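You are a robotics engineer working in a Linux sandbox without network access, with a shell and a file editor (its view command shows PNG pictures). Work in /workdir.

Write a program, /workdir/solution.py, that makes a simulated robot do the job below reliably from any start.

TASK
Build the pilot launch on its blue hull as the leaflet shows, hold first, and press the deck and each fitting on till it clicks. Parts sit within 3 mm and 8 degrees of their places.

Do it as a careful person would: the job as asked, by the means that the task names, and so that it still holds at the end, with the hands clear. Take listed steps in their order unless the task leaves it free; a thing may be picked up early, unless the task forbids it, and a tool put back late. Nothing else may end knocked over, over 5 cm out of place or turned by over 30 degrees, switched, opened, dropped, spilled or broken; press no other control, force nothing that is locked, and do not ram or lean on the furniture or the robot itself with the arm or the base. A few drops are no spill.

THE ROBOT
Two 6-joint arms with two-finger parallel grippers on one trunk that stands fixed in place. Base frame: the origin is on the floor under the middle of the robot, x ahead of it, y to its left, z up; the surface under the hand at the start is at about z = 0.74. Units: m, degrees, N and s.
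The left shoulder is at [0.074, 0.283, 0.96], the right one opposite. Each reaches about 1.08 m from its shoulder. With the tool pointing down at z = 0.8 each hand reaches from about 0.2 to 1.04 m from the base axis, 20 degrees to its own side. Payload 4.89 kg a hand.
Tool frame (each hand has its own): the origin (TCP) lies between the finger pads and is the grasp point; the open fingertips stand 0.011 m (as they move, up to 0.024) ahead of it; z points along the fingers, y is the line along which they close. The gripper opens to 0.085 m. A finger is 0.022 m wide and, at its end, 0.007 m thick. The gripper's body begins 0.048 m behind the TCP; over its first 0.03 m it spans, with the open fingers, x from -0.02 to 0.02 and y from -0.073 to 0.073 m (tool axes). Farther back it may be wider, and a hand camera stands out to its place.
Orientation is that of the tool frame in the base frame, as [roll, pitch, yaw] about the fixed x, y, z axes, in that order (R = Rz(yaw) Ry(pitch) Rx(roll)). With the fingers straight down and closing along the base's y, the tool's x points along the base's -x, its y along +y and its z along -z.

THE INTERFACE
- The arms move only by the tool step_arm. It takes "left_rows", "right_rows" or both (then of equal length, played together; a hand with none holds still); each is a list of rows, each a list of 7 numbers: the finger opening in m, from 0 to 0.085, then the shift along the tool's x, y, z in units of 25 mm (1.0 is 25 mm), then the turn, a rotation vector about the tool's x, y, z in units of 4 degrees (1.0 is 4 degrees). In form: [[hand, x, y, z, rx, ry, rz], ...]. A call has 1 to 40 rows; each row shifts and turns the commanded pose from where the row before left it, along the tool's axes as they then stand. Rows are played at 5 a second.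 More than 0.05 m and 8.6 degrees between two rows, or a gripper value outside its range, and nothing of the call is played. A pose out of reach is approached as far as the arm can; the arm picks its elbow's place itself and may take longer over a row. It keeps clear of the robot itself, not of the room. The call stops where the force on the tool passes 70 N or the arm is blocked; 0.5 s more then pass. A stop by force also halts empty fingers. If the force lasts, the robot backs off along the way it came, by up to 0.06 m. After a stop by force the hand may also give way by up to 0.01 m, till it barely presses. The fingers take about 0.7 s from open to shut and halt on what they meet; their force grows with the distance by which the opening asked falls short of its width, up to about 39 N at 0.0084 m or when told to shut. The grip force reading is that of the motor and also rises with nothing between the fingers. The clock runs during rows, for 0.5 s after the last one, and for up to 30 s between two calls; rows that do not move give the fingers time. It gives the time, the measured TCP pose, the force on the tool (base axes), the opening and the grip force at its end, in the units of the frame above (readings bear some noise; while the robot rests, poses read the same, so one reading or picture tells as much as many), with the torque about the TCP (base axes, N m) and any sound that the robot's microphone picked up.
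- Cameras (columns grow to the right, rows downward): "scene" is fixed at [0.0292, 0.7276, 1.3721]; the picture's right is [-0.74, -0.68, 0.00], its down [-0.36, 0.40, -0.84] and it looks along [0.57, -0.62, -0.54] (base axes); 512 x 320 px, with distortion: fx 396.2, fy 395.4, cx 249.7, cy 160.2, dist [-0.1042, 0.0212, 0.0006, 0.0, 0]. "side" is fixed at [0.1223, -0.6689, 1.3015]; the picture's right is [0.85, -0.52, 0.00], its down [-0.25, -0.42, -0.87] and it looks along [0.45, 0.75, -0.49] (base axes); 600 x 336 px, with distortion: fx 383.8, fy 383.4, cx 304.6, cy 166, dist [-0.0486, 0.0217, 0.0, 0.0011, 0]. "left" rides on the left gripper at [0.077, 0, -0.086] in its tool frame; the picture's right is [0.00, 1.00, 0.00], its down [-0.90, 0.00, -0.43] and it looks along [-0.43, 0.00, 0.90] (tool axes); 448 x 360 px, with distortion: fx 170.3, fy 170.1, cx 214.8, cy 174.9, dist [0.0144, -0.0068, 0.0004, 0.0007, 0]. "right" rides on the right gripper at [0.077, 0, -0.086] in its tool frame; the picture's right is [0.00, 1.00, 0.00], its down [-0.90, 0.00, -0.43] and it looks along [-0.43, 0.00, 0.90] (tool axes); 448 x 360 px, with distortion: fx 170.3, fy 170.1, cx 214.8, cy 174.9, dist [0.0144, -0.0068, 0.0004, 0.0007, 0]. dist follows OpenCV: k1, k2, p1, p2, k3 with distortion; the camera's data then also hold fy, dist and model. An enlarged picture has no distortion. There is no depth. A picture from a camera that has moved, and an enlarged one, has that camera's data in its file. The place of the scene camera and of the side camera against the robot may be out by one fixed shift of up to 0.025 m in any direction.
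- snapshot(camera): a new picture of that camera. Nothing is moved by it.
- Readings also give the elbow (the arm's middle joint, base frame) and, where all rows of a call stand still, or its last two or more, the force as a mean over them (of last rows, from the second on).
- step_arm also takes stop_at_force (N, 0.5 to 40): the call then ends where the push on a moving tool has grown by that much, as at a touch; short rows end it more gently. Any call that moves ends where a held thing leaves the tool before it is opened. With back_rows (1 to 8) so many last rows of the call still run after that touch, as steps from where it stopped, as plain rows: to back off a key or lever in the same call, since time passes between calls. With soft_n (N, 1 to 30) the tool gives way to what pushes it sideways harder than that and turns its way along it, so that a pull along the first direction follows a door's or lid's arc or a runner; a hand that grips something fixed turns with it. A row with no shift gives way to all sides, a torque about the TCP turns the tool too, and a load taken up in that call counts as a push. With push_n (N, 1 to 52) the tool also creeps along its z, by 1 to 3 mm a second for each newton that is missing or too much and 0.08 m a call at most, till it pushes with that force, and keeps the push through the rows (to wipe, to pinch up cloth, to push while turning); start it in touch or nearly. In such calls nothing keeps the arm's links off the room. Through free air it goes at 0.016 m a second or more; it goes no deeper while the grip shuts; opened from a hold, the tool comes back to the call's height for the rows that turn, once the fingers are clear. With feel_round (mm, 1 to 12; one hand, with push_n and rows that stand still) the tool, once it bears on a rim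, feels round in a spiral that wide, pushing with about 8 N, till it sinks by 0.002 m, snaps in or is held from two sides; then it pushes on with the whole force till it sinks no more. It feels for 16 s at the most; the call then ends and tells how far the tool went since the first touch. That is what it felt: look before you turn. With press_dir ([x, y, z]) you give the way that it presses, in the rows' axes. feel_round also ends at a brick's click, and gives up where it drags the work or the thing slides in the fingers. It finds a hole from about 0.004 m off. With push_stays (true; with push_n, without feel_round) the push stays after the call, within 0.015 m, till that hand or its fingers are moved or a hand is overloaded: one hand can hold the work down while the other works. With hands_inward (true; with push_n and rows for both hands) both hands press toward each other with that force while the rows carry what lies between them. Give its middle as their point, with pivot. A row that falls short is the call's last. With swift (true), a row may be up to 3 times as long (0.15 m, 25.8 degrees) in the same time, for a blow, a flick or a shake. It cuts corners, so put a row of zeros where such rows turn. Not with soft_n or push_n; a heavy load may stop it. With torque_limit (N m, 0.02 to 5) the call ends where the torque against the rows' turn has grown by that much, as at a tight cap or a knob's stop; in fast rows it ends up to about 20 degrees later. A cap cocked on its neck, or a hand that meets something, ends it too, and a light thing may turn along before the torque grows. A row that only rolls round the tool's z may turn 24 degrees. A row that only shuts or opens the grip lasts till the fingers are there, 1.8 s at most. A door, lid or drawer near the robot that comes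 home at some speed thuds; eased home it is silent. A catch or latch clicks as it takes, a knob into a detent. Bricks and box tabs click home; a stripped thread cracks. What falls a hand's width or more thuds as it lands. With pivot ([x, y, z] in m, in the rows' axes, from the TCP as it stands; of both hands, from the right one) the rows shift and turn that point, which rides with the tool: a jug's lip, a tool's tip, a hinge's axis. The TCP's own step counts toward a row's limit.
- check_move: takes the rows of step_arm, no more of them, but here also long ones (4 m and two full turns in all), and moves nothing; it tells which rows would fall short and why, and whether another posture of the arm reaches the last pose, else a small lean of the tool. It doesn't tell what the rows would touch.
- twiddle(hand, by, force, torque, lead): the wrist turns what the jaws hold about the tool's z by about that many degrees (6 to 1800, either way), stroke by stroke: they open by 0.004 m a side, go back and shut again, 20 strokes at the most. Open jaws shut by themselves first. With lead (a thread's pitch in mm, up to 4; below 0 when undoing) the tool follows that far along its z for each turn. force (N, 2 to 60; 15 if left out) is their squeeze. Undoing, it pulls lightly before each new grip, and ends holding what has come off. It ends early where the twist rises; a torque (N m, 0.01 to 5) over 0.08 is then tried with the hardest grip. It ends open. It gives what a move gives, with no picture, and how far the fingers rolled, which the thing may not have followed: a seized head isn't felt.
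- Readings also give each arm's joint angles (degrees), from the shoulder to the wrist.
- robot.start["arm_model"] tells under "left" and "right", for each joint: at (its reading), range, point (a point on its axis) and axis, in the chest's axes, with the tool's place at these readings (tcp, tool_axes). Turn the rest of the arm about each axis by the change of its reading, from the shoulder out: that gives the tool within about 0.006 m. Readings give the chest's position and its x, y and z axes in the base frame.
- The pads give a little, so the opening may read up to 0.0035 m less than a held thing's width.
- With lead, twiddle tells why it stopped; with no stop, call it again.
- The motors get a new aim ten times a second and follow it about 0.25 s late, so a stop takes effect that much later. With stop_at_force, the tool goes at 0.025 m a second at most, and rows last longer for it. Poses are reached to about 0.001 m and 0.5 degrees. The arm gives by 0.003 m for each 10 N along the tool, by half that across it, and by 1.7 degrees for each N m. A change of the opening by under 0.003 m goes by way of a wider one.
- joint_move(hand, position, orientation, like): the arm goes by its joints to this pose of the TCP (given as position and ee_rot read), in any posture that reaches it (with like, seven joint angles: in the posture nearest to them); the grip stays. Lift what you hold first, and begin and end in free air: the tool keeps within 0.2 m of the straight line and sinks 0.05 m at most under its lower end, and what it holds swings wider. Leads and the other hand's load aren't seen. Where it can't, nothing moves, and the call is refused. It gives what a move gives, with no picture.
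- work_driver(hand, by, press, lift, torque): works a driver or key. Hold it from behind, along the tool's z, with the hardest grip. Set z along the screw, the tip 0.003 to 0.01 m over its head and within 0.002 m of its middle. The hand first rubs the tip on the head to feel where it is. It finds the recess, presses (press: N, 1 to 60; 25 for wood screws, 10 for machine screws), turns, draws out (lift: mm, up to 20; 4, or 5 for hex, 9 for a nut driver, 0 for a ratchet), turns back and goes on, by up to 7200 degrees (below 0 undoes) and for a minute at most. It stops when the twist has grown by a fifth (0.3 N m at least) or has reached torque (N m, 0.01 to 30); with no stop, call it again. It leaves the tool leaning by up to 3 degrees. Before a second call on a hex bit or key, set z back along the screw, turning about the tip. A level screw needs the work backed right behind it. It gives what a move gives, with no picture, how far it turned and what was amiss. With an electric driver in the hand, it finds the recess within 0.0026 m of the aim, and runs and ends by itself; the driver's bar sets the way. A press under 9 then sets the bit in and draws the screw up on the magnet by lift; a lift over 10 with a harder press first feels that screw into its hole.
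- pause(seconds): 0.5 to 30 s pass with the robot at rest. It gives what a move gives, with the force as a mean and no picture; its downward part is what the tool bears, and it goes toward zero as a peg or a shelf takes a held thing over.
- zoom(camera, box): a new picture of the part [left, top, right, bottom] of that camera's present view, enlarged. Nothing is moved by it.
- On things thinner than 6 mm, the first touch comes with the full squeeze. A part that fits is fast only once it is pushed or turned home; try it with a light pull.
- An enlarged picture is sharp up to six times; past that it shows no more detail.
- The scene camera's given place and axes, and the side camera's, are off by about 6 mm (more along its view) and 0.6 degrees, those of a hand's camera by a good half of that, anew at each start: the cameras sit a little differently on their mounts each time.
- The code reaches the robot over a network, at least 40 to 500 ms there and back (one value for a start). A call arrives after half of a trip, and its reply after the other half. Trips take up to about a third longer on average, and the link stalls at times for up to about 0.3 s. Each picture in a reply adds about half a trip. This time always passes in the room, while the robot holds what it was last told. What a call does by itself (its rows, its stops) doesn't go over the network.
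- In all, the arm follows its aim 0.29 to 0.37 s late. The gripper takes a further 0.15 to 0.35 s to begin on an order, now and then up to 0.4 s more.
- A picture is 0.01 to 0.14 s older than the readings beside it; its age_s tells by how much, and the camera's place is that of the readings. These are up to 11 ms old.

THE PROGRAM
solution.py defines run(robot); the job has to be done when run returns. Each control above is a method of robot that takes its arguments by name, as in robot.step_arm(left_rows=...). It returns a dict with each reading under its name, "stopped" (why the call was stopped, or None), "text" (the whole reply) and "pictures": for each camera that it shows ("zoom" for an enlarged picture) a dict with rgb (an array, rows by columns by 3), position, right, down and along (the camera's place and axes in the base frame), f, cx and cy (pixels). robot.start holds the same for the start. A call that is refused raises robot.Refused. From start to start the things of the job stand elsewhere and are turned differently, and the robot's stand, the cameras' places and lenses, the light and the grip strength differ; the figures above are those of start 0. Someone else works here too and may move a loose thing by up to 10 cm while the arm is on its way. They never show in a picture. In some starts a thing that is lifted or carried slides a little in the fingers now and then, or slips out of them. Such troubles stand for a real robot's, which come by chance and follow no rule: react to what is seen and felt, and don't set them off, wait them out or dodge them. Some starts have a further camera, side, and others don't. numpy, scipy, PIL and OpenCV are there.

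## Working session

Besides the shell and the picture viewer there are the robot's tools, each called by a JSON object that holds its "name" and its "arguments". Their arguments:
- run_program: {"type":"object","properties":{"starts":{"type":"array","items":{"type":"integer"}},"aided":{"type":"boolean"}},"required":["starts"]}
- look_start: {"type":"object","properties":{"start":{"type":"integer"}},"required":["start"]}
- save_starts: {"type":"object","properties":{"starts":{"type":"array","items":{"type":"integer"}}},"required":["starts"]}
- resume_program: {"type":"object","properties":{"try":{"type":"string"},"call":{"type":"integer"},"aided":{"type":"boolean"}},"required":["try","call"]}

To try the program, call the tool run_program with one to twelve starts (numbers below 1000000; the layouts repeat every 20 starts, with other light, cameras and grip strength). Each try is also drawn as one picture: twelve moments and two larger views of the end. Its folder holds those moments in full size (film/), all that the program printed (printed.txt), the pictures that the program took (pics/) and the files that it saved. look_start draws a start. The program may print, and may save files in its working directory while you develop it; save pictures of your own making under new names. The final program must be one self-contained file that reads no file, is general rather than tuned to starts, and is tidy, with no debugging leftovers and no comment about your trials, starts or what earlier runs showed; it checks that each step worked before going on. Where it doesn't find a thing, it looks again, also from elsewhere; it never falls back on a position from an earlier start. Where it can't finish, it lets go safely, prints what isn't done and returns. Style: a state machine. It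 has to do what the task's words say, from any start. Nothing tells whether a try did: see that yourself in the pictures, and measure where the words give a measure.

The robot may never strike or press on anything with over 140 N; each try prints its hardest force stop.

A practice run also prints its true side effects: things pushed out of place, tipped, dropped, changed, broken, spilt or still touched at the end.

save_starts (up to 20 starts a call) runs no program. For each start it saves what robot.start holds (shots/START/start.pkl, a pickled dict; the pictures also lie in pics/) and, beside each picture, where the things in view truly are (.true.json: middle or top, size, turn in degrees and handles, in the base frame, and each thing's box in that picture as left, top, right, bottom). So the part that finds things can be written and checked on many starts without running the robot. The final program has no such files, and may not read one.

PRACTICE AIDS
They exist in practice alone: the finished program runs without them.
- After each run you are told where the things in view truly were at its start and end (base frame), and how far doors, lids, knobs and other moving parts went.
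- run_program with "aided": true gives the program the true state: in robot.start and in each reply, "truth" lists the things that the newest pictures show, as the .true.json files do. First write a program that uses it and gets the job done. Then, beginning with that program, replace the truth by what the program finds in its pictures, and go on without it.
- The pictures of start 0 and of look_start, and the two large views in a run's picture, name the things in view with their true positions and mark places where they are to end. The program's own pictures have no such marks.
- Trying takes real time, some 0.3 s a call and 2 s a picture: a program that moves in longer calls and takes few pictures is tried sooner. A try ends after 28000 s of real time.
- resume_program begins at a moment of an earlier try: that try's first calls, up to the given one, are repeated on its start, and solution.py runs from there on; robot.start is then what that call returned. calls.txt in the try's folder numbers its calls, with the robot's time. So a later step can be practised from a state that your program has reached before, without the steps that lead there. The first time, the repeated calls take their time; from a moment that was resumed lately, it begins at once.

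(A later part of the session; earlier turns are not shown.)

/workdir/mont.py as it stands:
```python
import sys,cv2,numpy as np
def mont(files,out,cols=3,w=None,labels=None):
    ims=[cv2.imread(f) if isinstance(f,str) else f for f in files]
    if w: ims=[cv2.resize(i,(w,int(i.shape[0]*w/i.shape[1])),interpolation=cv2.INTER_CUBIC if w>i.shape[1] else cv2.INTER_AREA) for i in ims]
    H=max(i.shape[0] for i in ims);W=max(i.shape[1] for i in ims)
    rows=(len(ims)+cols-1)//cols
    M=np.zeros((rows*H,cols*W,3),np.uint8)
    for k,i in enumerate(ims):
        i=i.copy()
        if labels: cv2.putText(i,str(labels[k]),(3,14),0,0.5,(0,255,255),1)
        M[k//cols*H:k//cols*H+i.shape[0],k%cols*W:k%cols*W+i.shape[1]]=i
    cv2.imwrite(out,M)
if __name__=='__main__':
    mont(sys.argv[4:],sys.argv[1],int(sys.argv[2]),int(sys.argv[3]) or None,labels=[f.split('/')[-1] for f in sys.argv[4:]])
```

{"name": "run_program", "arguments": {"starts": [33,34,35,36,37,38,39,40,41,42,43,44]}}

```text
start 33: the program ran to its end; ended at 1446 s after 689 calls; force stops 0; side effects: none; picture: runs/021_start33/film.png
truly, at the start (base frame, m): steering servo middle [0.532, 0.25, 0.753], turned 153.0 degrees; launch motor middle [0.709, 0.335, 0.75], turned 12.0 degrees; launch battery middle [0.655, 0.196, 0.75], turned 80.0 degrees; trim weight middle [0.891, 0.137, 0.748], turned -139.0 degrees; main deck middle [0.603, 0.008, 0.758], turned -76.0 degrees; deck bollard middle [0.652, 0.256, 0.75], turned 58.0 degrees; deck bollard middle [0.802, 0.178, 0.75], turned 80.0 degrees; deck bollard middle [0.71, 0.273, 0.75], turned 81.0 degrees; deck bollard middle [0.873, 0.013, 0.75], turned -93.0 degrees; towing post middle [0.628, -0.448, 0.753], turned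 120.0 degrees; anchor winch middle [0.993, -0.388, 0.753], turned -122.0 degrees; launch cabin middle [0.704, -0.318, 0.756], turned 146.0 degrees; life raft middle [0.749, -0.432, 0.753], turned -128.0 degrees; mushroom vent middle [0.599, -0.305, 0.75], turned 51.0 degrees; smoke stack middle [0.979, -0.248, 0.757], turned -116.0 degrees; wheelhouse middle [0.851, -0.339, 0.756], turned -71.0 degrees
truly, at the end (base frame, m): steering servo middle [0.759, 0.021, 0.789], turned 90.0 degrees; launch motor middle [0.759, -0.022, 0.786], turned -90.0 degrees; launch battery middle [0.759, -0.084, 0.786], turned 90.0 degrees; trim weight middle [0.76, -0.133, 0.784], turned -90.0 degrees; main deck middle [0.76, -0.055, 0.829], turned -90.0 degrees; deck bollard middle [0.794, 0.092, 0.82], turned -17.0 degrees; deck bollard middle [0.725, -0.18, 0.82], turned 6.0 degrees; deck bollard middle [0.724, 0.092, 0.82], turned 6.0 degrees; deck bollard middle [0.795, -0.18, 0.82], turned 177.0 degrees; towing post middle [0.759, 0.072, 0.823], turned -165.0 degrees; anchor winch middle [0.76, -0.207, 0.823], turned -89.0 degrees; launch cabin middle [0.76, -0.095, 0.837], turned -90.0 degrees; life raft middle [0.759, 0.029, 0.833], turned -90.0 degrees; mushroom vent middle [0.76, -0.064, 0.857], turned 130.0 degrees; smoke stack middle [0.76, -0.015, 0.857], turned -112.0 degrees; wheelhouse middle [0.76, -0.107, 0.863], turned -89.0 degrees
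Not done: every part is in place, but a catch has popped and wouldn't click again.
sim 1446 s, cpu 53 s

start 34: the program ran to its end; ended at 1069 s after 558 calls; force stops 0; side effects: none; picture: runs/021_start34/film.png
truly, at the start (base frame, m): steering servo middle [0.625, 0.148, 0.753], turned -88.0 degrees; launch motor middle [0.608, 0.375, 0.75], turned 37.0 degrees; launch battery middle [0.467, 0.125, 0.75], turned 87.0 degrees; trim weight middle [0.537, 0.343, 0.748], turned -134.0 degrees; main deck middle [0.545, 0.165, 0.758], turned -88.0 degrees; deck bollard middle [0.486, 0.331, 0.75], turned -1.0 degrees; deck bollard middle [0.606, 0.019, 0.75], turned -157.0 degrees; deck bollard middle [0.798, 0.209, 0.75], turned -21.0 degrees; deck bollard middle [0.732, 0.343, 0.75], turned -106.0 degrees; towing post middle [0.778, -0.245, 0.753], turned -89.0 degrees; anchor winch middle [0.548, -0.198, 0.753], turned -59.0 degrees; launch cabin middle [0.512, 0.002, 0.756], turned 91.0 degrees; life raft middle [0.695, -0.151, 0.753], turned -39.0 degrees; mushroom vent middle [0.455, 0.067, 0.75], turned 104.0 degrees; smoke stack middle [0.832, 0.003, 0.757], turned -141.0 degrees; wheelhouse middle [0.521, -0.123, 0.756], turned -70.0 degrees
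truly, at the end (base frame, m): steering servo middle [0.709, 0.172, 0.789], turned -90.0 degrees; launch motor middle [0.71, 0.128, 0.786], turned -90.0 degrees; launch battery middle [0.709, 0.066, 0.786], turned 90.0 degrees; trim weight middle [0.71, 0.017, 0.784], turned 90.0 degrees; main deck middle [0.71, 0.095, 0.829], turned -90.0 degrees; deck bollard middle [0.745, 0.242, 0.82], turned -1.0 degrees; deck bollard middle [0.745, -0.03, 0.82], turned -112.0 degrees; deck bollard middle [0.675, -0.03, 0.82], turned -111.0 degrees; deck bollard middle [0.675, 0.242, 0.82], turned -106.0 degrees; towing post middle [0.71, 0.222, 0.823], turned -28.0 degrees; anchor winch middle [0.71, -0.057, 0.823], turned 90.0 degrees; launch cabin middle [0.71, 0.055, 0.837], turned -90.0 degrees; life raft middle [0.71, 0.179, 0.833], turned -90.0 degrees; mushroom vent middle [0.71, 0.086, 0.857], turned 58.0 degrees; smoke stack middle [0.71, 0.135, 0.857], turned -140.0 degrees; wheelhouse middle [0.71, 0.043, 0.863], turned -90.0 degrees
The pilot launch is built.
sim 1069 s, cpu 38 s

start 35: the program ran to its end; ended at 1152 s after 529 calls; force stops 0; side effects: none; picture: runs/021_start35/film.png
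truly, at the start (base frame, m): steering servo middle [0.569, 0.431, 0.753], turned 59.0 degrees; launch motor middle [0.45, 0.25, 0.75], turned -14.0 degrees; launch battery middle [0.41, 0.412, 0.75], turned 34.0 degrees; trim weight middle [0.5, 0.376, 0.748], turned -53.0 degrees; main deck middle [0.474, 0.085, 0.758], turned -98.0 degrees; deck bollard middle [0.558, 0.327, 0.75], turned 128.0 degrees; deck bollard middle [0.591, 0.377, 0.75], turned -26.0 degrees; deck bollard middle [0.363, 0.321, 0.75], turned -167.0 degrees; deck bollard middle [0.548, 0.371, 0.75], turned 27.0 degrees; towing post middle [0.713, -0.253, 0.753], turned 82.0 degrees; anchor winch middle [0.785, -0.335, 0.753], turned 144.0 degrees; launch cabin middle [0.508, -0.237, 0.756], turned 0.0 degrees; life raft middle [0.478, -0.083, 0.753], turned -53.0 degrees; mushroom vent middle [0.792, -0.157, 0.75], turned 173.0 degrees; smoke stack middle [0.75, -0.163, 0.757], turned 68.0 degrees; wheelhouse middle [0.655, -0.319, 0.756], turned -54.0 degrees
truly, at the end (base frame, m): steering servo middle [0.609, 0.123, 0.789], turned -90.0 degrees; launch motor middle [0.609, 0.078, 0.786], turned -90.0 degrees; launch battery middle [0.61, 0.016, 0.786], turned -90.0 degrees; trim weight middle [0.61, -0.033, 0.784], turned -90.0 degrees; main deck middle [0.61, 0.045, 0.829], turned -90.0 degrees; deck bollard middle [0.575, -0.08, 0.82], turned 53.0 degrees; deck bollard middle [0.574, 0.192, 0.82], turned -115.0 degrees; deck bollard middle [0.645, -0.079, 0.82], turned 117.0 degrees; deck bollard middle [0.644, 0.193, 0.82], turned -109.0 degrees; towing post middle [0.609, 0.172, 0.823], turned 141.0 degrees; anchor winch middle [0.61, -0.107, 0.823], turned -90.0 degrees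; launch cabin middle [0.61, 0.005, 0.837], turned -90.0 degrees; life raft middle [0.609, 0.129, 0.833], turned -91.0 degrees; mushroom vent middle [0.61, 0.036, 0.857], turned -73.0 degrees; smoke stack middle [0.61, 0.085, 0.857], turned 96.0 degrees; wheelhouse middle [0.61, -0.007, 0.863], turned -90.0 degrees
The pilot launch is built.
sim 1152 s, cpu 27 s

start 36: the program ran to its end; ended at 1140 s after 549 calls; force stops 0; side effects: none; picture: runs/021_start36/film.png
truly, at the start (base frame, m): steering servo middle [0.574, 0.429, 0.753], turned -15.0 degrees; launch motor middle [0.568, 0.377, 0.75], turned -91.0 degrees; launch battery middle [0.79, 0.187, 0.75], turned -98.0 degrees; trim weight middle [0.446, 0.276, 0.748], turned -167.0 degrees; main deck middle [0.521, 0.136, 0.758], turned -97.0 degrees; deck bollard middle [0.891, 0.314, 0.75], turned -93.0 degrees; deck bollard middle [0.558, 0.295, 0.75], turned 56.0 degrees; deck bollard middle [0.678, 0.35, 0.75], turned -23.0 degrees; deck bollard middle [0.554, 0.492, 0.75], turned 179.0 degrees; towing post middle [0.491, -0.311, 0.753], turned -39.0 degrees; anchor winch middle [0.565, -0.075, 0.753], turned -64.0 degrees; launch cabin middle [0.476, -0.04, 0.756], turned 151.0 degrees; life raft middle [0.547, -0.122, 0.753], turned -90.0 degrees; mushroom vent middle [0.507, -0.162, 0.75], turned -4.0 degrees; smoke stack middle [0.798, -0.164, 0.757], turned 98.0 degrees; wheelhouse middle [0.605, -0.246, 0.756], turned -28.0 degrees
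truly, at the end (base frame, m): steering servo middle [0.659, 0.122, 0.789], turned -90.0 degrees; launch motor middle [0.66, 0.078, 0.786], turned -90.0 degrees; launch battery middle [0.66, 0.016, 0.786], turned 90.0 degrees; trim weight middle [0.66, -0.032, 0.784], turned 90.0 degrees; main deck middle [0.659, 0.045, 0.829], turned -90.0 degrees; deck bollard middle [0.624, -0.08, 0.82], turned -169.0 degrees; deck bollard middle [0.694, -0.08, 0.82], turned -19.0 degrees; deck bollard middle [0.694, 0.192, 0.82], turned -98.0 degrees; deck bollard middle [0.624, 0.192, 0.82], turned 74.0 degrees; towing post middle [0.659, 0.172, 0.823], turned 52.0 degrees; anchor winch middle [0.659, -0.107, 0.823], turned -90.0 degrees; launch cabin middle [0.659, 0.005, 0.837], turned -90.0 degrees; life raft middle [0.66, 0.129, 0.833], turned -91.0 degrees; mushroom vent middle [0.659, 0.036, 0.857], turned 58.0 degrees; smoke stack middle [0.66, 0.085, 0.857], turned 110.0 degrees; wheelhouse middle [0.659, -0.007, 0.863], turned -90.0 degrees
The pilot launch is built.
sim 1140 s, cpu 40 s

start 37: the program ran to its end; ended at 1207 s after 575 calls; force stops 0; side effects: none; picture: runs/021_start37/film.png
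truly, at the start (base frame, m): steering servo middle [0.705, 0.193, 0.753], turned -27.0 degrees; launch motor middle [0.949, 0.358, 0.75], turned -57.0 degrees; launch battery middle [0.609, 0.336, 0.75], turned -53.0 degrees; trim weight middle [0.794, 0.285, 0.748], turned 116.0 degrees; main deck middle [0.569, 0.028, 0.758], turned -88.0 degrees; deck bollard middle [0.549, 0.27, 0.75], turned 84.0 degrees; deck bollard middle [0.615, 0.253, 0.75], turned 61.0 degrees; deck bollard middle [0.746, 0.264, 0.75], turned -55.0 degrees; deck bollard middle [0.669, 0.036, 0.75], turned 133.0 degrees; towing post middle [0.723, -0.462, 0.753], turned 145.0 degrees; anchor winch middle [0.598, -0.342, 0.753], turned 54.0 degrees; launch cabin middle [0.572, -0.141, 0.756], turned 16.0 degrees; life raft middle [0.851, -0.263, 0.753], turned -91.0 degrees; mushroom vent middle [0.522, -0.349, 0.75], turned 165.0 degrees; smoke stack middle [0.595, -0.228, 0.757], turned -155.0 degrees; wheelhouse middle [0.643, -0.426, 0.756], turned -103.0 degrees
truly, at the end (base frame, m): steering servo middle [0.76, 0.022, 0.789], turned -90.0 degrees; launch motor middle [0.76, -0.022, 0.786], turned -90.0 degrees; launch battery middle [0.759, -0.084, 0.786], turned -90.0 degrees; trim weight middle [0.76, -0.134, 0.784], turned 90.0 degrees; main deck middle [0.76, -0.055, 0.829], turned -90.0 degrees; deck bollard middle [0.725, 0.092, 0.82], turned 68.0 degrees; deck bollard middle [0.725, -0.18, 0.82], turned 90.0 degrees; deck bollard middle [0.795, 0.092, 0.82], turned -71.0 degrees; deck bollard middle [0.795, -0.18, 0.82], turned -137.0 degrees; towing post middle [0.76, 0.072, 0.823], turned -110.0 degrees; anchor winch middle [0.76, -0.207, 0.823], turned 90.0 degrees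; launch cabin middle [0.76, -0.095, 0.837], turned -90.0 degrees; life raft middle [0.76, 0.029, 0.833], turned -91.0 degrees; mushroom vent middle [0.76, -0.064, 0.857], turned -92.0 degrees; smoke stack middle [0.76, -0.015, 0.857], turned -136.0 degrees; wheelhouse middle [0.76, -0.107, 0.863], turned -90.0 degrees
The pilot launch is built.
sim 1206 s, cpu 28 s

start 38: the program ran to its end; ended at 1098 s after 585 calls; force stops 0; side effects: none; picture: runs/021_start38/film.png
truly, at the start (base frame, m): steering servo middle [0.557, 0.372, 0.753], turned -113.0 degrees; launch motor middle [0.547, 0.437, 0.75], turned 176.0 degrees; launch battery middle [0.665, 0.362, 0.75], turned 25.0 degrees; trim weight middle [0.747, 0.449, 0.748], turned 100.0 degrees; main deck middle [0.494, 0.153, 0.758], turned -106.0 degrees; deck bollard middle [0.683, 0.289, 0.75], turned -80.0 degrees; deck bollard middle [0.781, 0.086, 0.75], turned -113.0 degrees; deck bollard middle [0.451, 0.33, 0.75], turned -52.0 degrees; deck bollard middle [0.555, 0.48, 0.75], turned 131.0 degrees; towing post middle [0.77, 0.023, 0.753], turned -39.0 degrees; anchor winch middle [0.713, -0.177, 0.753], turned 27.0 degrees; launch cabin middle [0.527, -0.07, 0.756], turned 66.0 degrees; life raft middle [0.534, -0.334, 0.753], turned -20.0 degrees; mushroom vent middle [0.777, -0.184, 0.75], turned -81.0 degrees; smoke stack middle [0.743, -0.271, 0.757], turned -131.0 degrees; wheelhouse middle [0.501, -0.184, 0.756], turned 42.0 degrees
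truly, at the end (base frame, m): steering servo middle [0.659, 0.172, 0.789], turned 90.0 degrees; launch motor middle [0.659, 0.129, 0.786], turned -90.0 degrees; launch battery middle [0.66, 0.065, 0.786], turned -90.0 degrees; trim weight middle [0.659, 0.016, 0.784], turned 90.0 degrees; main deck middle [0.659, 0.095, 0.829], turned -90.0 degrees; deck bollard middle [0.624, -0.03, 0.82], turned -80.0 degrees; deck bollard middle [0.694, -0.03, 0.82], turned 172.0 degrees; deck bollard middle [0.694, 0.242, 0.82], turned -54.0 degrees; deck bollard middle [0.624, 0.242, 0.82], turned 101.0 degrees; towing post middle [0.659, 0.222, 0.823], turned -174.0 degrees; anchor winch middle [0.659, -0.057, 0.823], turned 89.0 degrees; launch cabin middle [0.659, 0.055, 0.837], turned -90.0 degrees; life raft middle [0.659, 0.179, 0.833], turned 89.0 degrees; mushroom vent middle [0.659, 0.086, 0.857], turned -12.0 degrees; smoke stack middle [0.659, 0.135, 0.857], turned -98.0 degrees; wheelhouse middle [0.659, 0.043, 0.863], turned -90.0 degrees
The pilot launch is built.
sim 1098 s, cpu 39 s

start 39: the program ran to its end; ended at 1184 s after 599 calls; force stops 0; side effects: none; picture: runs/021_start39/film.png
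truly, at the start (base frame, m): steering servo middle [0.664, 0.044, 0.753], turned -39.0 degrees; launch motor middle [0.629, 0.324, 0.75], turned 160.0 degrees; launch battery middle [0.591, 0.239, 0.75], turned -123.0 degrees; trim weight middle [0.796, 0.4, 0.748], turned 135.0 degrees; main deck middle [0.559, 0.076, 0.758], turned 78.0 degrees; deck bollard middle [0.858, 0.147, 0.75], turned -79.0 degrees; deck bollard middle [0.558, 0.345, 0.75], turned -91.0 degrees; deck bollard middle [0.808, 0.247, 0.75], turned -18.0 degrees; deck bollard middle [0.621, 0.387, 0.75], turned 82.0 degrees; towing post middle [0.743, -0.434, 0.753], turned 89.0 degrees; anchor winch middle [0.957, -0.405, 0.753], turned -27.0 degrees; launch cabin middle [0.632, -0.098, 0.756], turned -157.0 degrees; life raft middle [0.599, -0.189, 0.753], turned 27.0 degrees; mushroom vent middle [1.016, -0.352, 0.75], turned -63.0 degrees; smoke stack middle [0.858, -0.13, 0.757], turned 5.0 degrees; wheelhouse middle [0.693, -0.364, 0.756], turned 7.0 degrees
truly, at the end (base frame, m): steering servo middle [0.76, 0.072, 0.789], turned 90.0 degrees; launch motor middle [0.759, 0.028, 0.786], turned -90.0 degrees; launch battery middle [0.759, -0.034, 0.786], turned 90.0 degrees; trim weight middle [0.76, -0.083, 0.784], turned 90.0 degrees; main deck middle [0.76, -0.005, 0.829], turned -90.0 degrees; deck bollard middle [0.795, -0.13, 0.82], turned -5.0 degrees; deck bollard middle [0.794, 0.142, 0.82], turned -166.0 degrees; deck bollard middle [0.725, -0.13, 0.82], turned -107.0 degrees; deck bollard middle [0.724, 0.142, 0.82], turned -8.0 degrees; towing post middle [0.759, 0.122, 0.823], turned 164.0 degrees; anchor winch middle [0.76, -0.157, 0.823], turned 90.0 degrees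; launch cabin middle [0.76, -0.045, 0.837], turned -90.0 degrees; life raft middle [0.759, 0.079, 0.833], turned -90.0 degrees; mushroom vent middle [0.759, -0.014, 0.857], turned -139.0 degrees; smoke stack middle [0.759, 0.035, 0.857], turned 19.0 degrees; wheelhouse middle [0.76, -0.057, 0.863], turned -90.0 degrees
The pilot launch is built.
sim 1184 s, cpu 52 s

start 40: the program ran to its end; ended at 1064 s after 559 calls; force stops 0; side effects: none; picture: runs/021_start40/film.png
truly, at the start (base frame, m): steering servo middle [0.71, 0.348, 0.753], turned 55.0 degrees; launch motor middle [0.505, 0.391, 0.75], turned 17.0 degrees; launch battery middle [0.778, 0.43, 0.75], turned 20.0 degrees; trim weight middle [0.374, 0.089, 0.748], turned -43.0 degrees; main deck middle [0.457, 0.183, 0.758], turned -87.0 degrees; deck bollard middle [0.758, 0.129, 0.75], turned 122.0 degrees; deck bollard middle [0.382, 0.314, 0.75], turned -32.0 degrees; deck bollard middle [0.722, 0.226, 0.75], turned 5.0 degrees; deck bollard middle [0.583, 0.399, 0.75], turned -102.0 degrees; towing post middle [0.818, -0.259, 0.753], turned -165.0 degrees; anchor winch middle [0.386, -0.239, 0.753], turned -45.0 degrees; launch cabin middle [0.486, 0.013, 0.756], turned 116.0 degrees; life raft middle [0.727, 0.052, 0.753], turned -96.0 degrees; mushroom vent middle [0.425, -0.081, 0.75], turned -154.0 degrees; smoke stack middle [0.488, -0.145, 0.757], turned -118.0 degrees; wheelhouse middle [0.75, -0.17, 0.756], turned -105.0 degrees
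truly, at the end (base frame, m): steering servo middle [0.611, 0.172, 0.789], turned -90.0 degrees; launch motor middle [0.61, 0.128, 0.786], turned -90.0 degrees; launch battery middle [0.609, 0.066, 0.786], turned -90.0 degrees; trim weight middle [0.61, 0.018, 0.784], turned -90.0 degrees; main deck middle [0.61, 0.095, 0.829], turned -90.0 degrees; deck bollard middle [0.645, -0.03, 0.82], turned 62.0 degrees; deck bollard middle [0.646, 0.242, 0.82], turned -107.0 degrees; deck bollard middle [0.575, -0.03, 0.82], turned -70.0 degrees; deck bollard middle [0.576, 0.242, 0.82], turned 168.0 degrees; towing post middle [0.611, 0.222, 0.823], turned -105.0 degrees; anchor winch middle [0.609, -0.057, 0.823], turned 90.0 degrees; launch cabin middle [0.61, 0.055, 0.837], turned -90.0 degrees; life raft middle [0.61, 0.179, 0.833], turned 90.0 degrees; mushroom vent middle [0.61, 0.086, 0.857], turned -112.0 degrees; smoke stack middle [0.61, 0.135, 0.857], turned -102.0 degrees; wheelhouse middle [0.61, 0.043, 0.863], turned -89.0 degrees
The pilot launch is built.
sim 1064 s, cpu 39 s

start 41: the program ran to its end; ended at 1326 s after 629 calls; force stops 0; side effects: none; picture: runs/021_start41/film.png
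truly, at the start (base frame, m): steering servo middle [0.812, 0.491, 0.753], turned 86.0 degrees; launch motor middle [0.619, 0.38, 0.75], turned -136.0 degrees; launch battery middle [0.693, 0.521, 0.75], turned 109.0 degrees; trim weight middle [0.825, 0.202, 0.748], turned 89.0 degrees; main deck middle [0.533, 0.229, 0.758], turned -90.0 degrees; deck bollard middle [0.618, 0.212, 0.75], turned -178.0 degrees; deck bollard middle [0.689, 0.409, 0.75], turned -78.0 degrees; deck bollard middle [0.735, 0.368, 0.75], turned 34.0 degrees; deck bollard middle [0.849, 0.31, 0.75], turned -116.0 degrees; towing post middle [0.738, -0.264, 0.753], turned 1.0 degrees; anchor winch middle [0.771, -0.165, 0.753], turned -44.0 degrees; launch cabin middle [0.53, 0.043, 0.756], turned -101.0 degrees; life raft middle [0.651, -0.083, 0.753], turned -98.0 degrees; mushroom vent middle [0.76, -0.106, 0.75], turned -110.0 degrees; smoke stack middle [0.793, -0.216, 0.757], turned -25.0 degrees; wheelhouse middle [0.498, -0.131, 0.756], turned 106.0 degrees
truly, at the end (base frame, m): steering servo middle [0.71, 0.223, 0.789], turned -90.0 degrees; launch motor middle [0.709, 0.179, 0.786], turned -90.0 degrees; launch battery middle [0.709, 0.116, 0.786], turned -90.0 degrees; main deck middle [0.709, 0.145, 0.829], turned -90.0 degrees; deck bollard middle [0.745, 0.02, 0.82], turned 107.0 degrees; deck bollard middle [0.674, 0.292, 0.82], turned -92.0 degrees; deck bollard middle [0.744, 0.292, 0.82], turned -26.0 degrees; deck bollard middle [0.675, 0.02, 0.82], turned 169.0 degrees; towing post middle [0.709, 0.272, 0.823], turned 76.0 degrees; anchor winch middle [0.71, -0.007, 0.823], turned 90.0 degrees; launch cabin middle [0.71, 0.105, 0.837], turned -90.0 degrees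; life raft middle [0.709, 0.229, 0.833], turned -89.0 degrees; mushroom vent middle [0.709, 0.136, 0.857], turned -19.0 degrees; smoke stack middle [0.709, 0.185, 0.857], turned -2.0 degrees; wheelhouse middle [0.71, 0.093, 0.863], turned -90.0 degrees; wheelhouse roof middle [0.71, 0.091, 0.882], turned -90.0 degrees
The pilot launch is built.
sim 1326 s, cpu 108 s

start 42: the program ran to its end; ended at 1348 s after 659 calls; force stops 0; side effects: none; picture: runs/021_start42/film.png
truly, at the start (base frame, m): steering servo middle [0.683, 0.359, 0.753], turned 65.0 degrees; launch motor middle [0.456, 0.299, 0.75], turned -123.0 degrees; launch battery middle [0.878, 0.349, 0.75], turned 21.0 degrees; trim weight middle [0.771, 0.263, 0.748], turned 44.0 degrees; main deck middle [0.514, 0.09, 0.758], turned -87.0 degrees; deck bollard middle [0.607, 0.282, 0.75], turned 2.0 degrees; deck bollard middle [0.571, 0.286, 0.75], turned -69.0 degrees; deck bollard middle [0.808, 0.081, 0.75], turned 60.0 degrees; deck bollard middle [0.724, 0.296, 0.75], turned -164.0 degrees; towing post middle [0.771, -0.146, 0.753], turned 159.0 degrees; anchor winch middle [0.533, -0.192, 0.753], turned 135.0 degrees; launch cabin middle [0.482, -0.078, 0.756], turned 28.0 degrees; life raft middle [0.819, -0.327, 0.753], turned -84.0 degrees; mushroom vent middle [0.734, -0.315, 0.75], turned 72.0 degrees; smoke stack middle [0.566, -0.269, 0.757], turned 0.0 degrees; wheelhouse middle [0.448, -0.356, 0.756], turned 124.0 degrees
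truly, at the end (base frame, m): steering servo middle [0.659, 0.071, 0.789], turned -90.0 degrees; launch motor middle [0.659, 0.028, 0.786], turned -89.0 degrees; launch battery middle [0.66, -0.034, 0.786], turned -90.0 degrees; trim weight middle [0.66, -0.083, 0.784], turned -89.0 degrees; main deck middle [0.66, -0.005, 0.829], turned -90.0 degrees; deck bollard middle [0.625, -0.13, 0.82], turned -47.0 degrees; deck bollard middle [0.694, 0.142, 0.82], turned -84.0 degrees; deck bollard middle [0.695, -0.13, 0.82], turned 16.0 degrees; deck bollard middle [0.624, 0.142, 0.82], turned -179.0 degrees; towing post middle [0.659, 0.122, 0.823], turned -126.0 degrees; anchor winch middle [0.66, -0.157, 0.823], turned -90.0 degrees; launch cabin middle [0.66, -0.045, 0.837], turned -90.0 degrees; life raft middle [0.659, 0.079, 0.833], turned 90.0 degrees; mushroom vent middle [0.66, -0.014, 0.857], turned 114.0 degrees; smoke stack middle [0.659, 0.035, 0.857], turned 38.0 degrees; wheelhouse middle [0.66, -0.057, 0.863], turned -90.0 degrees
The pilot launch is built.
sim 1348 s, cpu 61 s

start 43: the program ran to its end; ended at 1265 s after 524 calls; force stops 0; side effects: none; picture: runs/021_start43/film.png
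truly, at the start (base frame, m): steering servo middle [0.655, 0.225, 0.753], turned 42.0 degrees; launch motor middle [0.46, 0.146, 0.75], turned -154.0 degrees; launch battery middle [0.465, 0.25, 0.75], turned 134.0 degrees; trim weight middle [0.613, 0.206, 0.748], turned -177.0 degrees; main deck middle [0.47, -0.002, 0.758], turned -84.0 degrees; deck bollard middle [0.77, -0.001, 0.75], turned 72.0 degrees; deck bollard middle [0.393, 0.153, 0.75], turned -126.0 degrees; deck bollard middle [0.638, 0.162, 0.75], turned -51.0 degrees; deck bollard middle [0.557, 0.326, 0.75], turned 70.0 degrees; towing post middle [0.503, -0.227, 0.753], turned -155.0 degrees; anchor winch middle [0.624, -0.347, 0.753], turned -59.0 degrees; launch cabin middle [0.392, -0.177, 0.756], turned -96.0 degrees; life raft middle [0.493, -0.144, 0.753], turned -32.0 degrees; mushroom vent middle [0.81, -0.3, 0.75], turned 22.0 degrees; smoke stack middle [0.723, -0.203, 0.757], turned 22.0 degrees; wheelhouse middle [0.506, -0.324, 0.756], turned 151.0 degrees
truly, at the end (base frame, m): steering servo middle [0.61, 0.023, 0.789], turned -90.0 degrees; launch motor middle [0.61, -0.021, 0.786], turned -90.0 degrees; launch battery middle [0.61, -0.083, 0.786], turned 90.0 degrees; trim weight middle [0.61, -0.133, 0.784], turned 90.0 degrees; main deck middle [0.61, -0.055, 0.829], turned -90.0 degrees; deck bollard middle [0.645, -0.18, 0.82], turned 132.0 degrees; deck bollard middle [0.575, -0.18, 0.82], turned 158.0 degrees; deck bollard middle [0.645, 0.092, 0.82], turned -51.0 degrees; deck bollard middle [0.575, 0.092, 0.82], turned -5.0 degrees; towing post middle [0.61, 0.072, 0.823], turned -81.0 degrees; anchor winch middle [0.61, -0.207, 0.823], turned 90.0 degrees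; launch cabin middle [0.61, -0.095, 0.837], turned -90.0 degrees; life raft middle [0.61, 0.029, 0.833], turned 90.0 degrees; mushroom vent middle [0.61, -0.064, 0.857], turned 79.0 degrees; smoke stack middle [0.61, -0.015, 0.857], turned 97.0 degrees; wheelhouse middle [0.61, -0.107, 0.863], turned -90.0 degrees
The pilot launch is built.
sim 1265 s, cpu 28 s

start 44: the program ran to its end; ended at 1747 s after 774 calls; force stops 0; side effects: none; picture: runs/021_start44/film.png
truly, at the start (base frame, m): steering servo middle [0.626, 0.3, 0.753], turned -28.0 degrees; launch motor middle [0.699, 0.35, 0.75], turned -130.0 degrees; launch battery middle [0.715, 0.158, 0.75], turned 80.0 degrees; trim weight middle [0.568, 0.375, 0.748], turned 86.0 degrees; main deck middle [0.433, 0.092, 0.758], turned -81.0 degrees; deck bollard middle [0.617, 0.455, 0.75], turned 154.0 degrees; deck bollard middle [0.486, 0.475, 0.75], turned 99.0 degrees; deck bollard middle [0.399, 0.363, 0.75], turned 164.0 degrees; deck bollard middle [0.451, 0.447, 0.75], turned -18.0 degrees; towing post middle [0.648, -0.219, 0.753], turned 162.0 degrees; anchor winch middle [0.545, -0.34, 0.753], turned 58.0 degrees; launch cabin middle [0.454, -0.126, 0.756], turned 4.0 degrees; life raft middle [0.39, -0.291, 0.753], turned 48.0 degrees; mushroom vent middle [0.765, -0.398, 0.75], turned 164.0 degrees; smoke stack middle [0.802, -0.343, 0.757], turned -2.0 degrees; wheelhouse middle [0.706, -0.289, 0.756], turned -89.0 degrees
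truly, at the end (base frame, m): steering servo middle [0.61, 0.122, 0.789], turned -90.0 degrees; launch motor middle [0.61, 0.078, 0.786], turned -90.0 degrees; launch battery middle [0.61, 0.016, 0.786], turned -90.0 degrees; trim weight middle [0.61, -0.032, 0.784], turned -90.0 degrees; main deck middle [0.61, 0.045, 0.829], turned -90.0 degrees; deck bollard middle [0.645, 0.192, 0.82], turned 124.0 degrees; deck bollard middle [0.575, 0.192, 0.82], turned 54.0 degrees; deck bollard middle [0.645, -0.08, 0.82], turned 74.0 degrees; deck bollard middle [0.575, -0.08, 0.82], turned -139.0 degrees; towing post middle [0.61, 0.172, 0.823], turned -108.0 degrees; anchor winch middle [0.61, -0.107, 0.823], turned 90.0 degrees; launch cabin middle [0.61, 0.005, 0.837], turned -90.0 degrees; life raft middle [0.61, 0.129, 0.833], turned 90.0 degrees; mushroom vent middle [0.61, 0.036, 0.857], turned -90.0 degrees; smoke stack middle [0.61, 0.085, 0.857], turned 28.0 degrees; wheelhouse middle [0.61, -0.007, 0.863], turned -90.0 degrees
The pilot launch is built.
sim 1747 s, cpu 118 s
```

```bash
cd /workdir; python3 summ.py runs/021_start* | cut -c1-900; cat > t45.py <<'E'
import sys,glob,cv2,numpy as np
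from mont import mont
ims=[]
for d in sorted(glob.glob('runs/%s_*'%sys.argv[1])):
    im=cv2.imread(d+'/end.png')
    if im is None:continue
    im=np.hstack([im[30:250,40:410],im[40:260,520:890]]);cv2.putText(im,d[5:],(5,15),0,.5,(0,0,255),1);ims.append(im)
mont(ims,'pics/m.png',2)
E
python3 t45.py 021
```

```text
== runs/021_start33 Not done: every part is in place, but a catch has popped and wouldn't click again. / sim 1446 s, cpu 53 s
  #80 trim weig l L10/10 pin1.3 r(-0.5,3.1 0.13) <miss_pick>
  #88 trim weig l L10/10 pinGONE <sweep> <ex#95 0.85> FOUND[0.883 0.080 0.747] up[-1.00 0.00 0.03]
  #103 trim weig l L10/8 RELAY w34 c22.5 pin0.3 r(-1.0,0.2 0.95) g(-0.1,-1.0 0.91) <set_down> <ex#120 1.00> FOUND[0.562 0.167 0.748] up[-0.00 0.00 1.00]
  #567 mast r pin0.2 r(-0.4,0.3 0.68) g(0.1,-0.1 0.71) sl0.0/0.72 | F2 [-0.4 -0.3 5.6] P t1.6 SNAP,POP t0.4 F1 [0.1 0.6 0.4] <press_again> roof t0.2 t0.2 t0.3 t0.4 F2 [-0.4 0.3 0.4] <press_again> NOWAY F0  <press_again> cabin t0.2 t0.2 t0.2 t0.2 F1 [0.5 -0.4 0.2] <press_again> deck t0.0 t-0.1 t-0.1 t0.0 F2 [0.0 -0.7 0.0] <press_again> mast t0.2 t0.3 POP t0.2 SNAP t0.3 F1 [-0.7 0.7 0.3] <press_again> roof t0.3 t0.2 t0.2 t0.2 F2 [0.5 1.1 0.2] <press_again> NOWAY F0  <press_again> cabin t0.2 t0.2 t0.2 t0.1 F1 [0.1 0.3 0.1] <press_again> deck t0.0 t0.0 t0.0 t-0.2 F1 [-1.2 0.1 -0.2] <press_again> mast t0.4 t0.4 t0.3 t0.2 F2 [0.6 -0.2 0.2]
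== runs/021_start34 The pilot launch is built. / sim 1069 s, cpu 38 s
  #166 servo l L10/10 RELAY w26 c4.9 pin1.2 r(-0.6,0.1 0.99) g(-0.1,-0.3 0.99) <set_down> <ex#182 1.00> FOUND[0.590 -0.050 0.754] up[0.00 0.00 1.00]
== runs/021_start35 The pilot launch is built. / sim 1152 s, cpu 27 s
== runs/021_start36 The pilot launch is built. / sim 1140 s, cpu 40 s
  #80 trim weig l pin3.2 r(2.1,-3.0 0.14) <miss_pick>
  #88 trim weig l L20/20 pinGONE <sweep> <ex#95 0.88> FOUND[0.515 0.328 0.748] up[-0.00 -0.00 1.00]
== runs/021_start37 The pilot launch is built. / sim 1206 s, cpu 28 s
== runs/021_start38 The pilot launch is built. / sim 1098 s, cpu 39 s
  #80 trim weig l pin1.2 r(-0.3,0.4 0.97) g(0.1,-0.4 0.94) {carry_over:the held thing left the tool; the comman} <lose_part> <sweep> <ex#96 0.92> FOUND[0.747 0.442 0.748] up[-0.00 -0.00 1.00]
  #228 deck l pin1.5 r(-0.0,0.7 0.71) g(0.0,0.6 0.71) sl5.0/0.82 | SNAP t-0.6 F5 [-0.6 0.2 -0.6]
  #404 cabin r pin0.4 r(-0.0,0.1 0.84) g(-0.1,1.6 0.88) sl3.0/0.72 | F1 [-0.2 0.9 7.5] P t1.3 SNAP t0.0 F2 [0.7 0.0 0.0]
  #529 radar dom r pin1.5 r(-0.1,0.1 0.98) g(-0.0,-0.3 0.98) sl-1.5/0.73 | F2 [-0.3 -1.1 6.6] P t1.2 SNAP t0.2 F2 [-0.4 0.4 0.2]
== runs/021_start39 The pilot launch is built. / sim 1184 s, cpu 52 s
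  #134 motor l pin0.4 r(-2.4,5.1 0.13) <miss_pick>
  #141 motor l L20/20 pinGONE <sweep> <ex#148 0.67> FOUND[0.578 0.302 0.750] up[-0.00 -0.00 1.00]
  #441 vent r L25/25 RELAY w18 c6.3 pin1.0 r(0.3,0.2 0.88) g(-0.1,-0.9 0.86) <set_down> <ex#458 1.00> FOUND[0.589 0.002 0.750] up[0.00 0.00 1.00]
== runs/021_start40 The pilot launch is built. / sim 1064 s, cpu 39 s
  #340 life raft l RELAY w18 c0.5 pin1.2 r(-0.1,-0.2 0.95) g(0.1,0.3 0.91) <set_down> <ex#356 1.00> FOUND[0.447 0.131 0.753] up[-0.00 -0.00 1.00]
== runs/021_start41 The pilot launch is built. / sim 1326 s, cpu 108 s
  #80 trim weig l RELAY w18 c2.2 pin0.5 r(0.3,0.4 1.00) g(-0.1,0.1 0.87) <set_down> <ex#96 1.00> FOUND[0.574 -0.075 0.748] up[-0.00 -0.00 1.00]
  #162 motor l pin0.8 r(0.1,-0.2 0.88) g(-0.0,-0.3 0.89) sl2.8/0.69 | t0.0 F1 [0.2 0.4 0.0] P t-0.6 F1 [-0.3 -0.4 -0.6]
  #352 life raft l pin1.4 r(-0.2,0.0 0.95) g(0.0,0.9 0.98) sl2.5/0.79 | F1 [0.2 0.0 4.6] P t1.2 SNAP t0.1 F1 [0.2 0.6 0.1]
  #379 cabin l pin0.9 r(-0.2,0.1 0.87) g(-0.0,0.7 0.89) {carry_over:the held thing left the tool; the comman} <lose_part> <sweep> <ex#394 0.80> FOUND[0.603 0.079 0.767] up[-0.00 -1.00 0.01]
  #402 cabin l L25/65 RELAY w32 c28.1 pin0.0 r(0.1,0.1 0.85) g(-0.1,-0.0 0.73) <set_down> <ex#417 1.00> FOUND[0.538 0.009 0.784] up[1.00 0.00 0.00]
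  #425 cabin l L25/65 RELAY w54 c4.8 pin0.3 r(0.2,0.2 0.67) g(-0.5,1.9 0.64) <set_down> <ex#441 1.00> FOUND[0.528 0.040 0.756] up[-0.00 -0.00 1.00]
== runs/021_start42 The pilot launch is built. / sim 1348 s, cpu 61 s
  #80 trim weig l pin1.6 r(0.4,0.5 0.75) g(0.0,1.0 0.69) {carry_over:the held thing left the tool; the comman} <lose_part> <sweep> <ex#96 0.90> FOUND[0.773 0.229 0.748] up[0.00 0.00 1.00]
  #193 servo l pin0.9 r(0.2,0.1 0.94) g(0.0,-0.0 0.90) THUD {carry_over:the held thing left the tool; the comman} <lose_part> <sweep> <ex#208 0.83> FOUND[0.690 0.170 0.747] up[0.01 1.00 -0.01]
  #216 servo l L40/40 RELAY w26 c46.2 pin0.6 r(0.2,0.1 0.99) g(0.1,0.4 0.93) <set_down> <ex#231 1.00> FOUND[0.490 0.274 0.747] up[-0.01 1.00 -0.00]
  #239 servo l L25/65 RELAY w26 c6.1 pin0.3 r(0.2,-0.1 0.96) g(-0.0,0.3 0.93) <set_down> <ex#256 1.00> FOUND[0.478 0.276 0.753] up[0.00 -0.00 1.00]
  #451 life raft r pin0.5 r(-0.2,0.1 0.97) g(-0.0,0.2 0.98) sl2.5/0.79 | F1 [0.4 0.1 5.9] P t1.4 SNAP t0.3 F1 [0.0 -0.6 0.3]
  #475 cabin r pin1.5 r(-0.3,0.1 0.81) g(0.3,1.2 0.81) sl9.5/0.72 | F1 [0.2 0.8 5.6] P t1.6 SNAP t0.6 F1 [0.2 -0.5 0.6]
== runs/021_start43 The pilot launch is built. / sim 1265 s, cpu 28 s
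== runs/021_start44 The pilot launch is built. / sim 1747 s, cpu 118 s
  #80 trim weig l pin1.0 r(-0.3,0.4 0.93) g(0.4,-0.8 0.95) {carry_over:the held thing left the tool; the comman} <lose_part> <sweep> <ex#96 0.92> FOUND[0.575 0.310 0.748] up[-1.00 -0.01 0.00]
  #104 trim weig l L10/65 RELAY w34 c17.5 pin0.4 r(0.1,0.3 0.88) g(-0.1,-0.4 0.88) <set_down> <ex#119 1.00> FOUND[0.510 0.278 0.749] up[-1.00 0.01 0.00]
  #127 trim weig l L25/65 RELAY w34 c7.3 pin0.2 r(0.5,0.3 0.89) g(-0.1,-0.3 0.95) <set_down> <ex#144 1.00> FOUND[0.510 0.276 0.748] up[-0.00 -0.00 1.00]
  #152 trim weig l pin0.3 r(-0.1,0.2 0.93) g(-0.2,0.2 0.98) sl0.0/0.85 | {insert:the held thing left the tool; the comman} F1 [0.1 -2.4 22.3] <lose_part> <sweep> <ex#170 1.00> FOUND[0.610 -0.035 0.786] up[-0.98 0.02 0.22]
  #178 trim weig l L1/65 RELAY w34 c23.2 pin0.2 {reach_down:the force on the tool changed by as much} <miss_pick>
  #184 trim weig l L1/65 RELAY w34 c24.7 pin1.1 r(-1.8,-0.9 0.79) g(1.5,0.0 0.90) <set_down> <ex#200 1.00> FOUND[0.511 0.280 0.749] up[-1.00 -0.01 0.00]
  #208 trim weig l L25/65 RELAY w34 c7.5 pin0.7 r(-0.1,0.2 0.92) g(-0.3,-0.4 0.92) <set_down> <ex#225 1.00> FOUND[0.509 0.277 0.749] up[-1.00 -0.03 0.09]
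  #233 trim weig l L18/65 RELAY w34 c6.8 pin0.8 r(0.6,0.2 0.61) g(-0.1,0.0 0.68) <set_down> <ex#249 1.00> FOUND[0.510 0.277 0.749] up[-1.00 -0.01 0.01]
  #257 trim weig l L25/64 RELAY w34 c7.4 pin0.5 r(0.0,0.1 0.90) g(-0.3,0.3 0.96) <set_down> <ex#273 1.00> FOUND[0.510 0.277 0.748] up[-0.00 0.00 1.00]
  #309 battery l L10/10 RELAY w56 c1.7 pin1.0 r(-0.3,0.4 1.00) g(-0.0,-0.1 0.99) <set_down> <ex#326 1.00> FOUND[0.510 0.292 0.750] up[0.00 -0.00 1.00]
  #363 motor l pin0.2 r(-0.2,-0.3 0.81) g(-0.3,0.3 0.89) sl3.3/0.70 | t-0.1 F2 [0.3 0.8 -0.1] P t-0.5 F1 [-0.1 -0.8 -0.5]
  #567 life raft r pin1.4 r(0.1,0.0 0.99) g(-0.1,-0.1 0.93) sl2.3/0.83 | F1 [0.0 -0.1 6.7] P t0.9 SNAP t0.0 F1 [0.7 -0.4 0.0]
```

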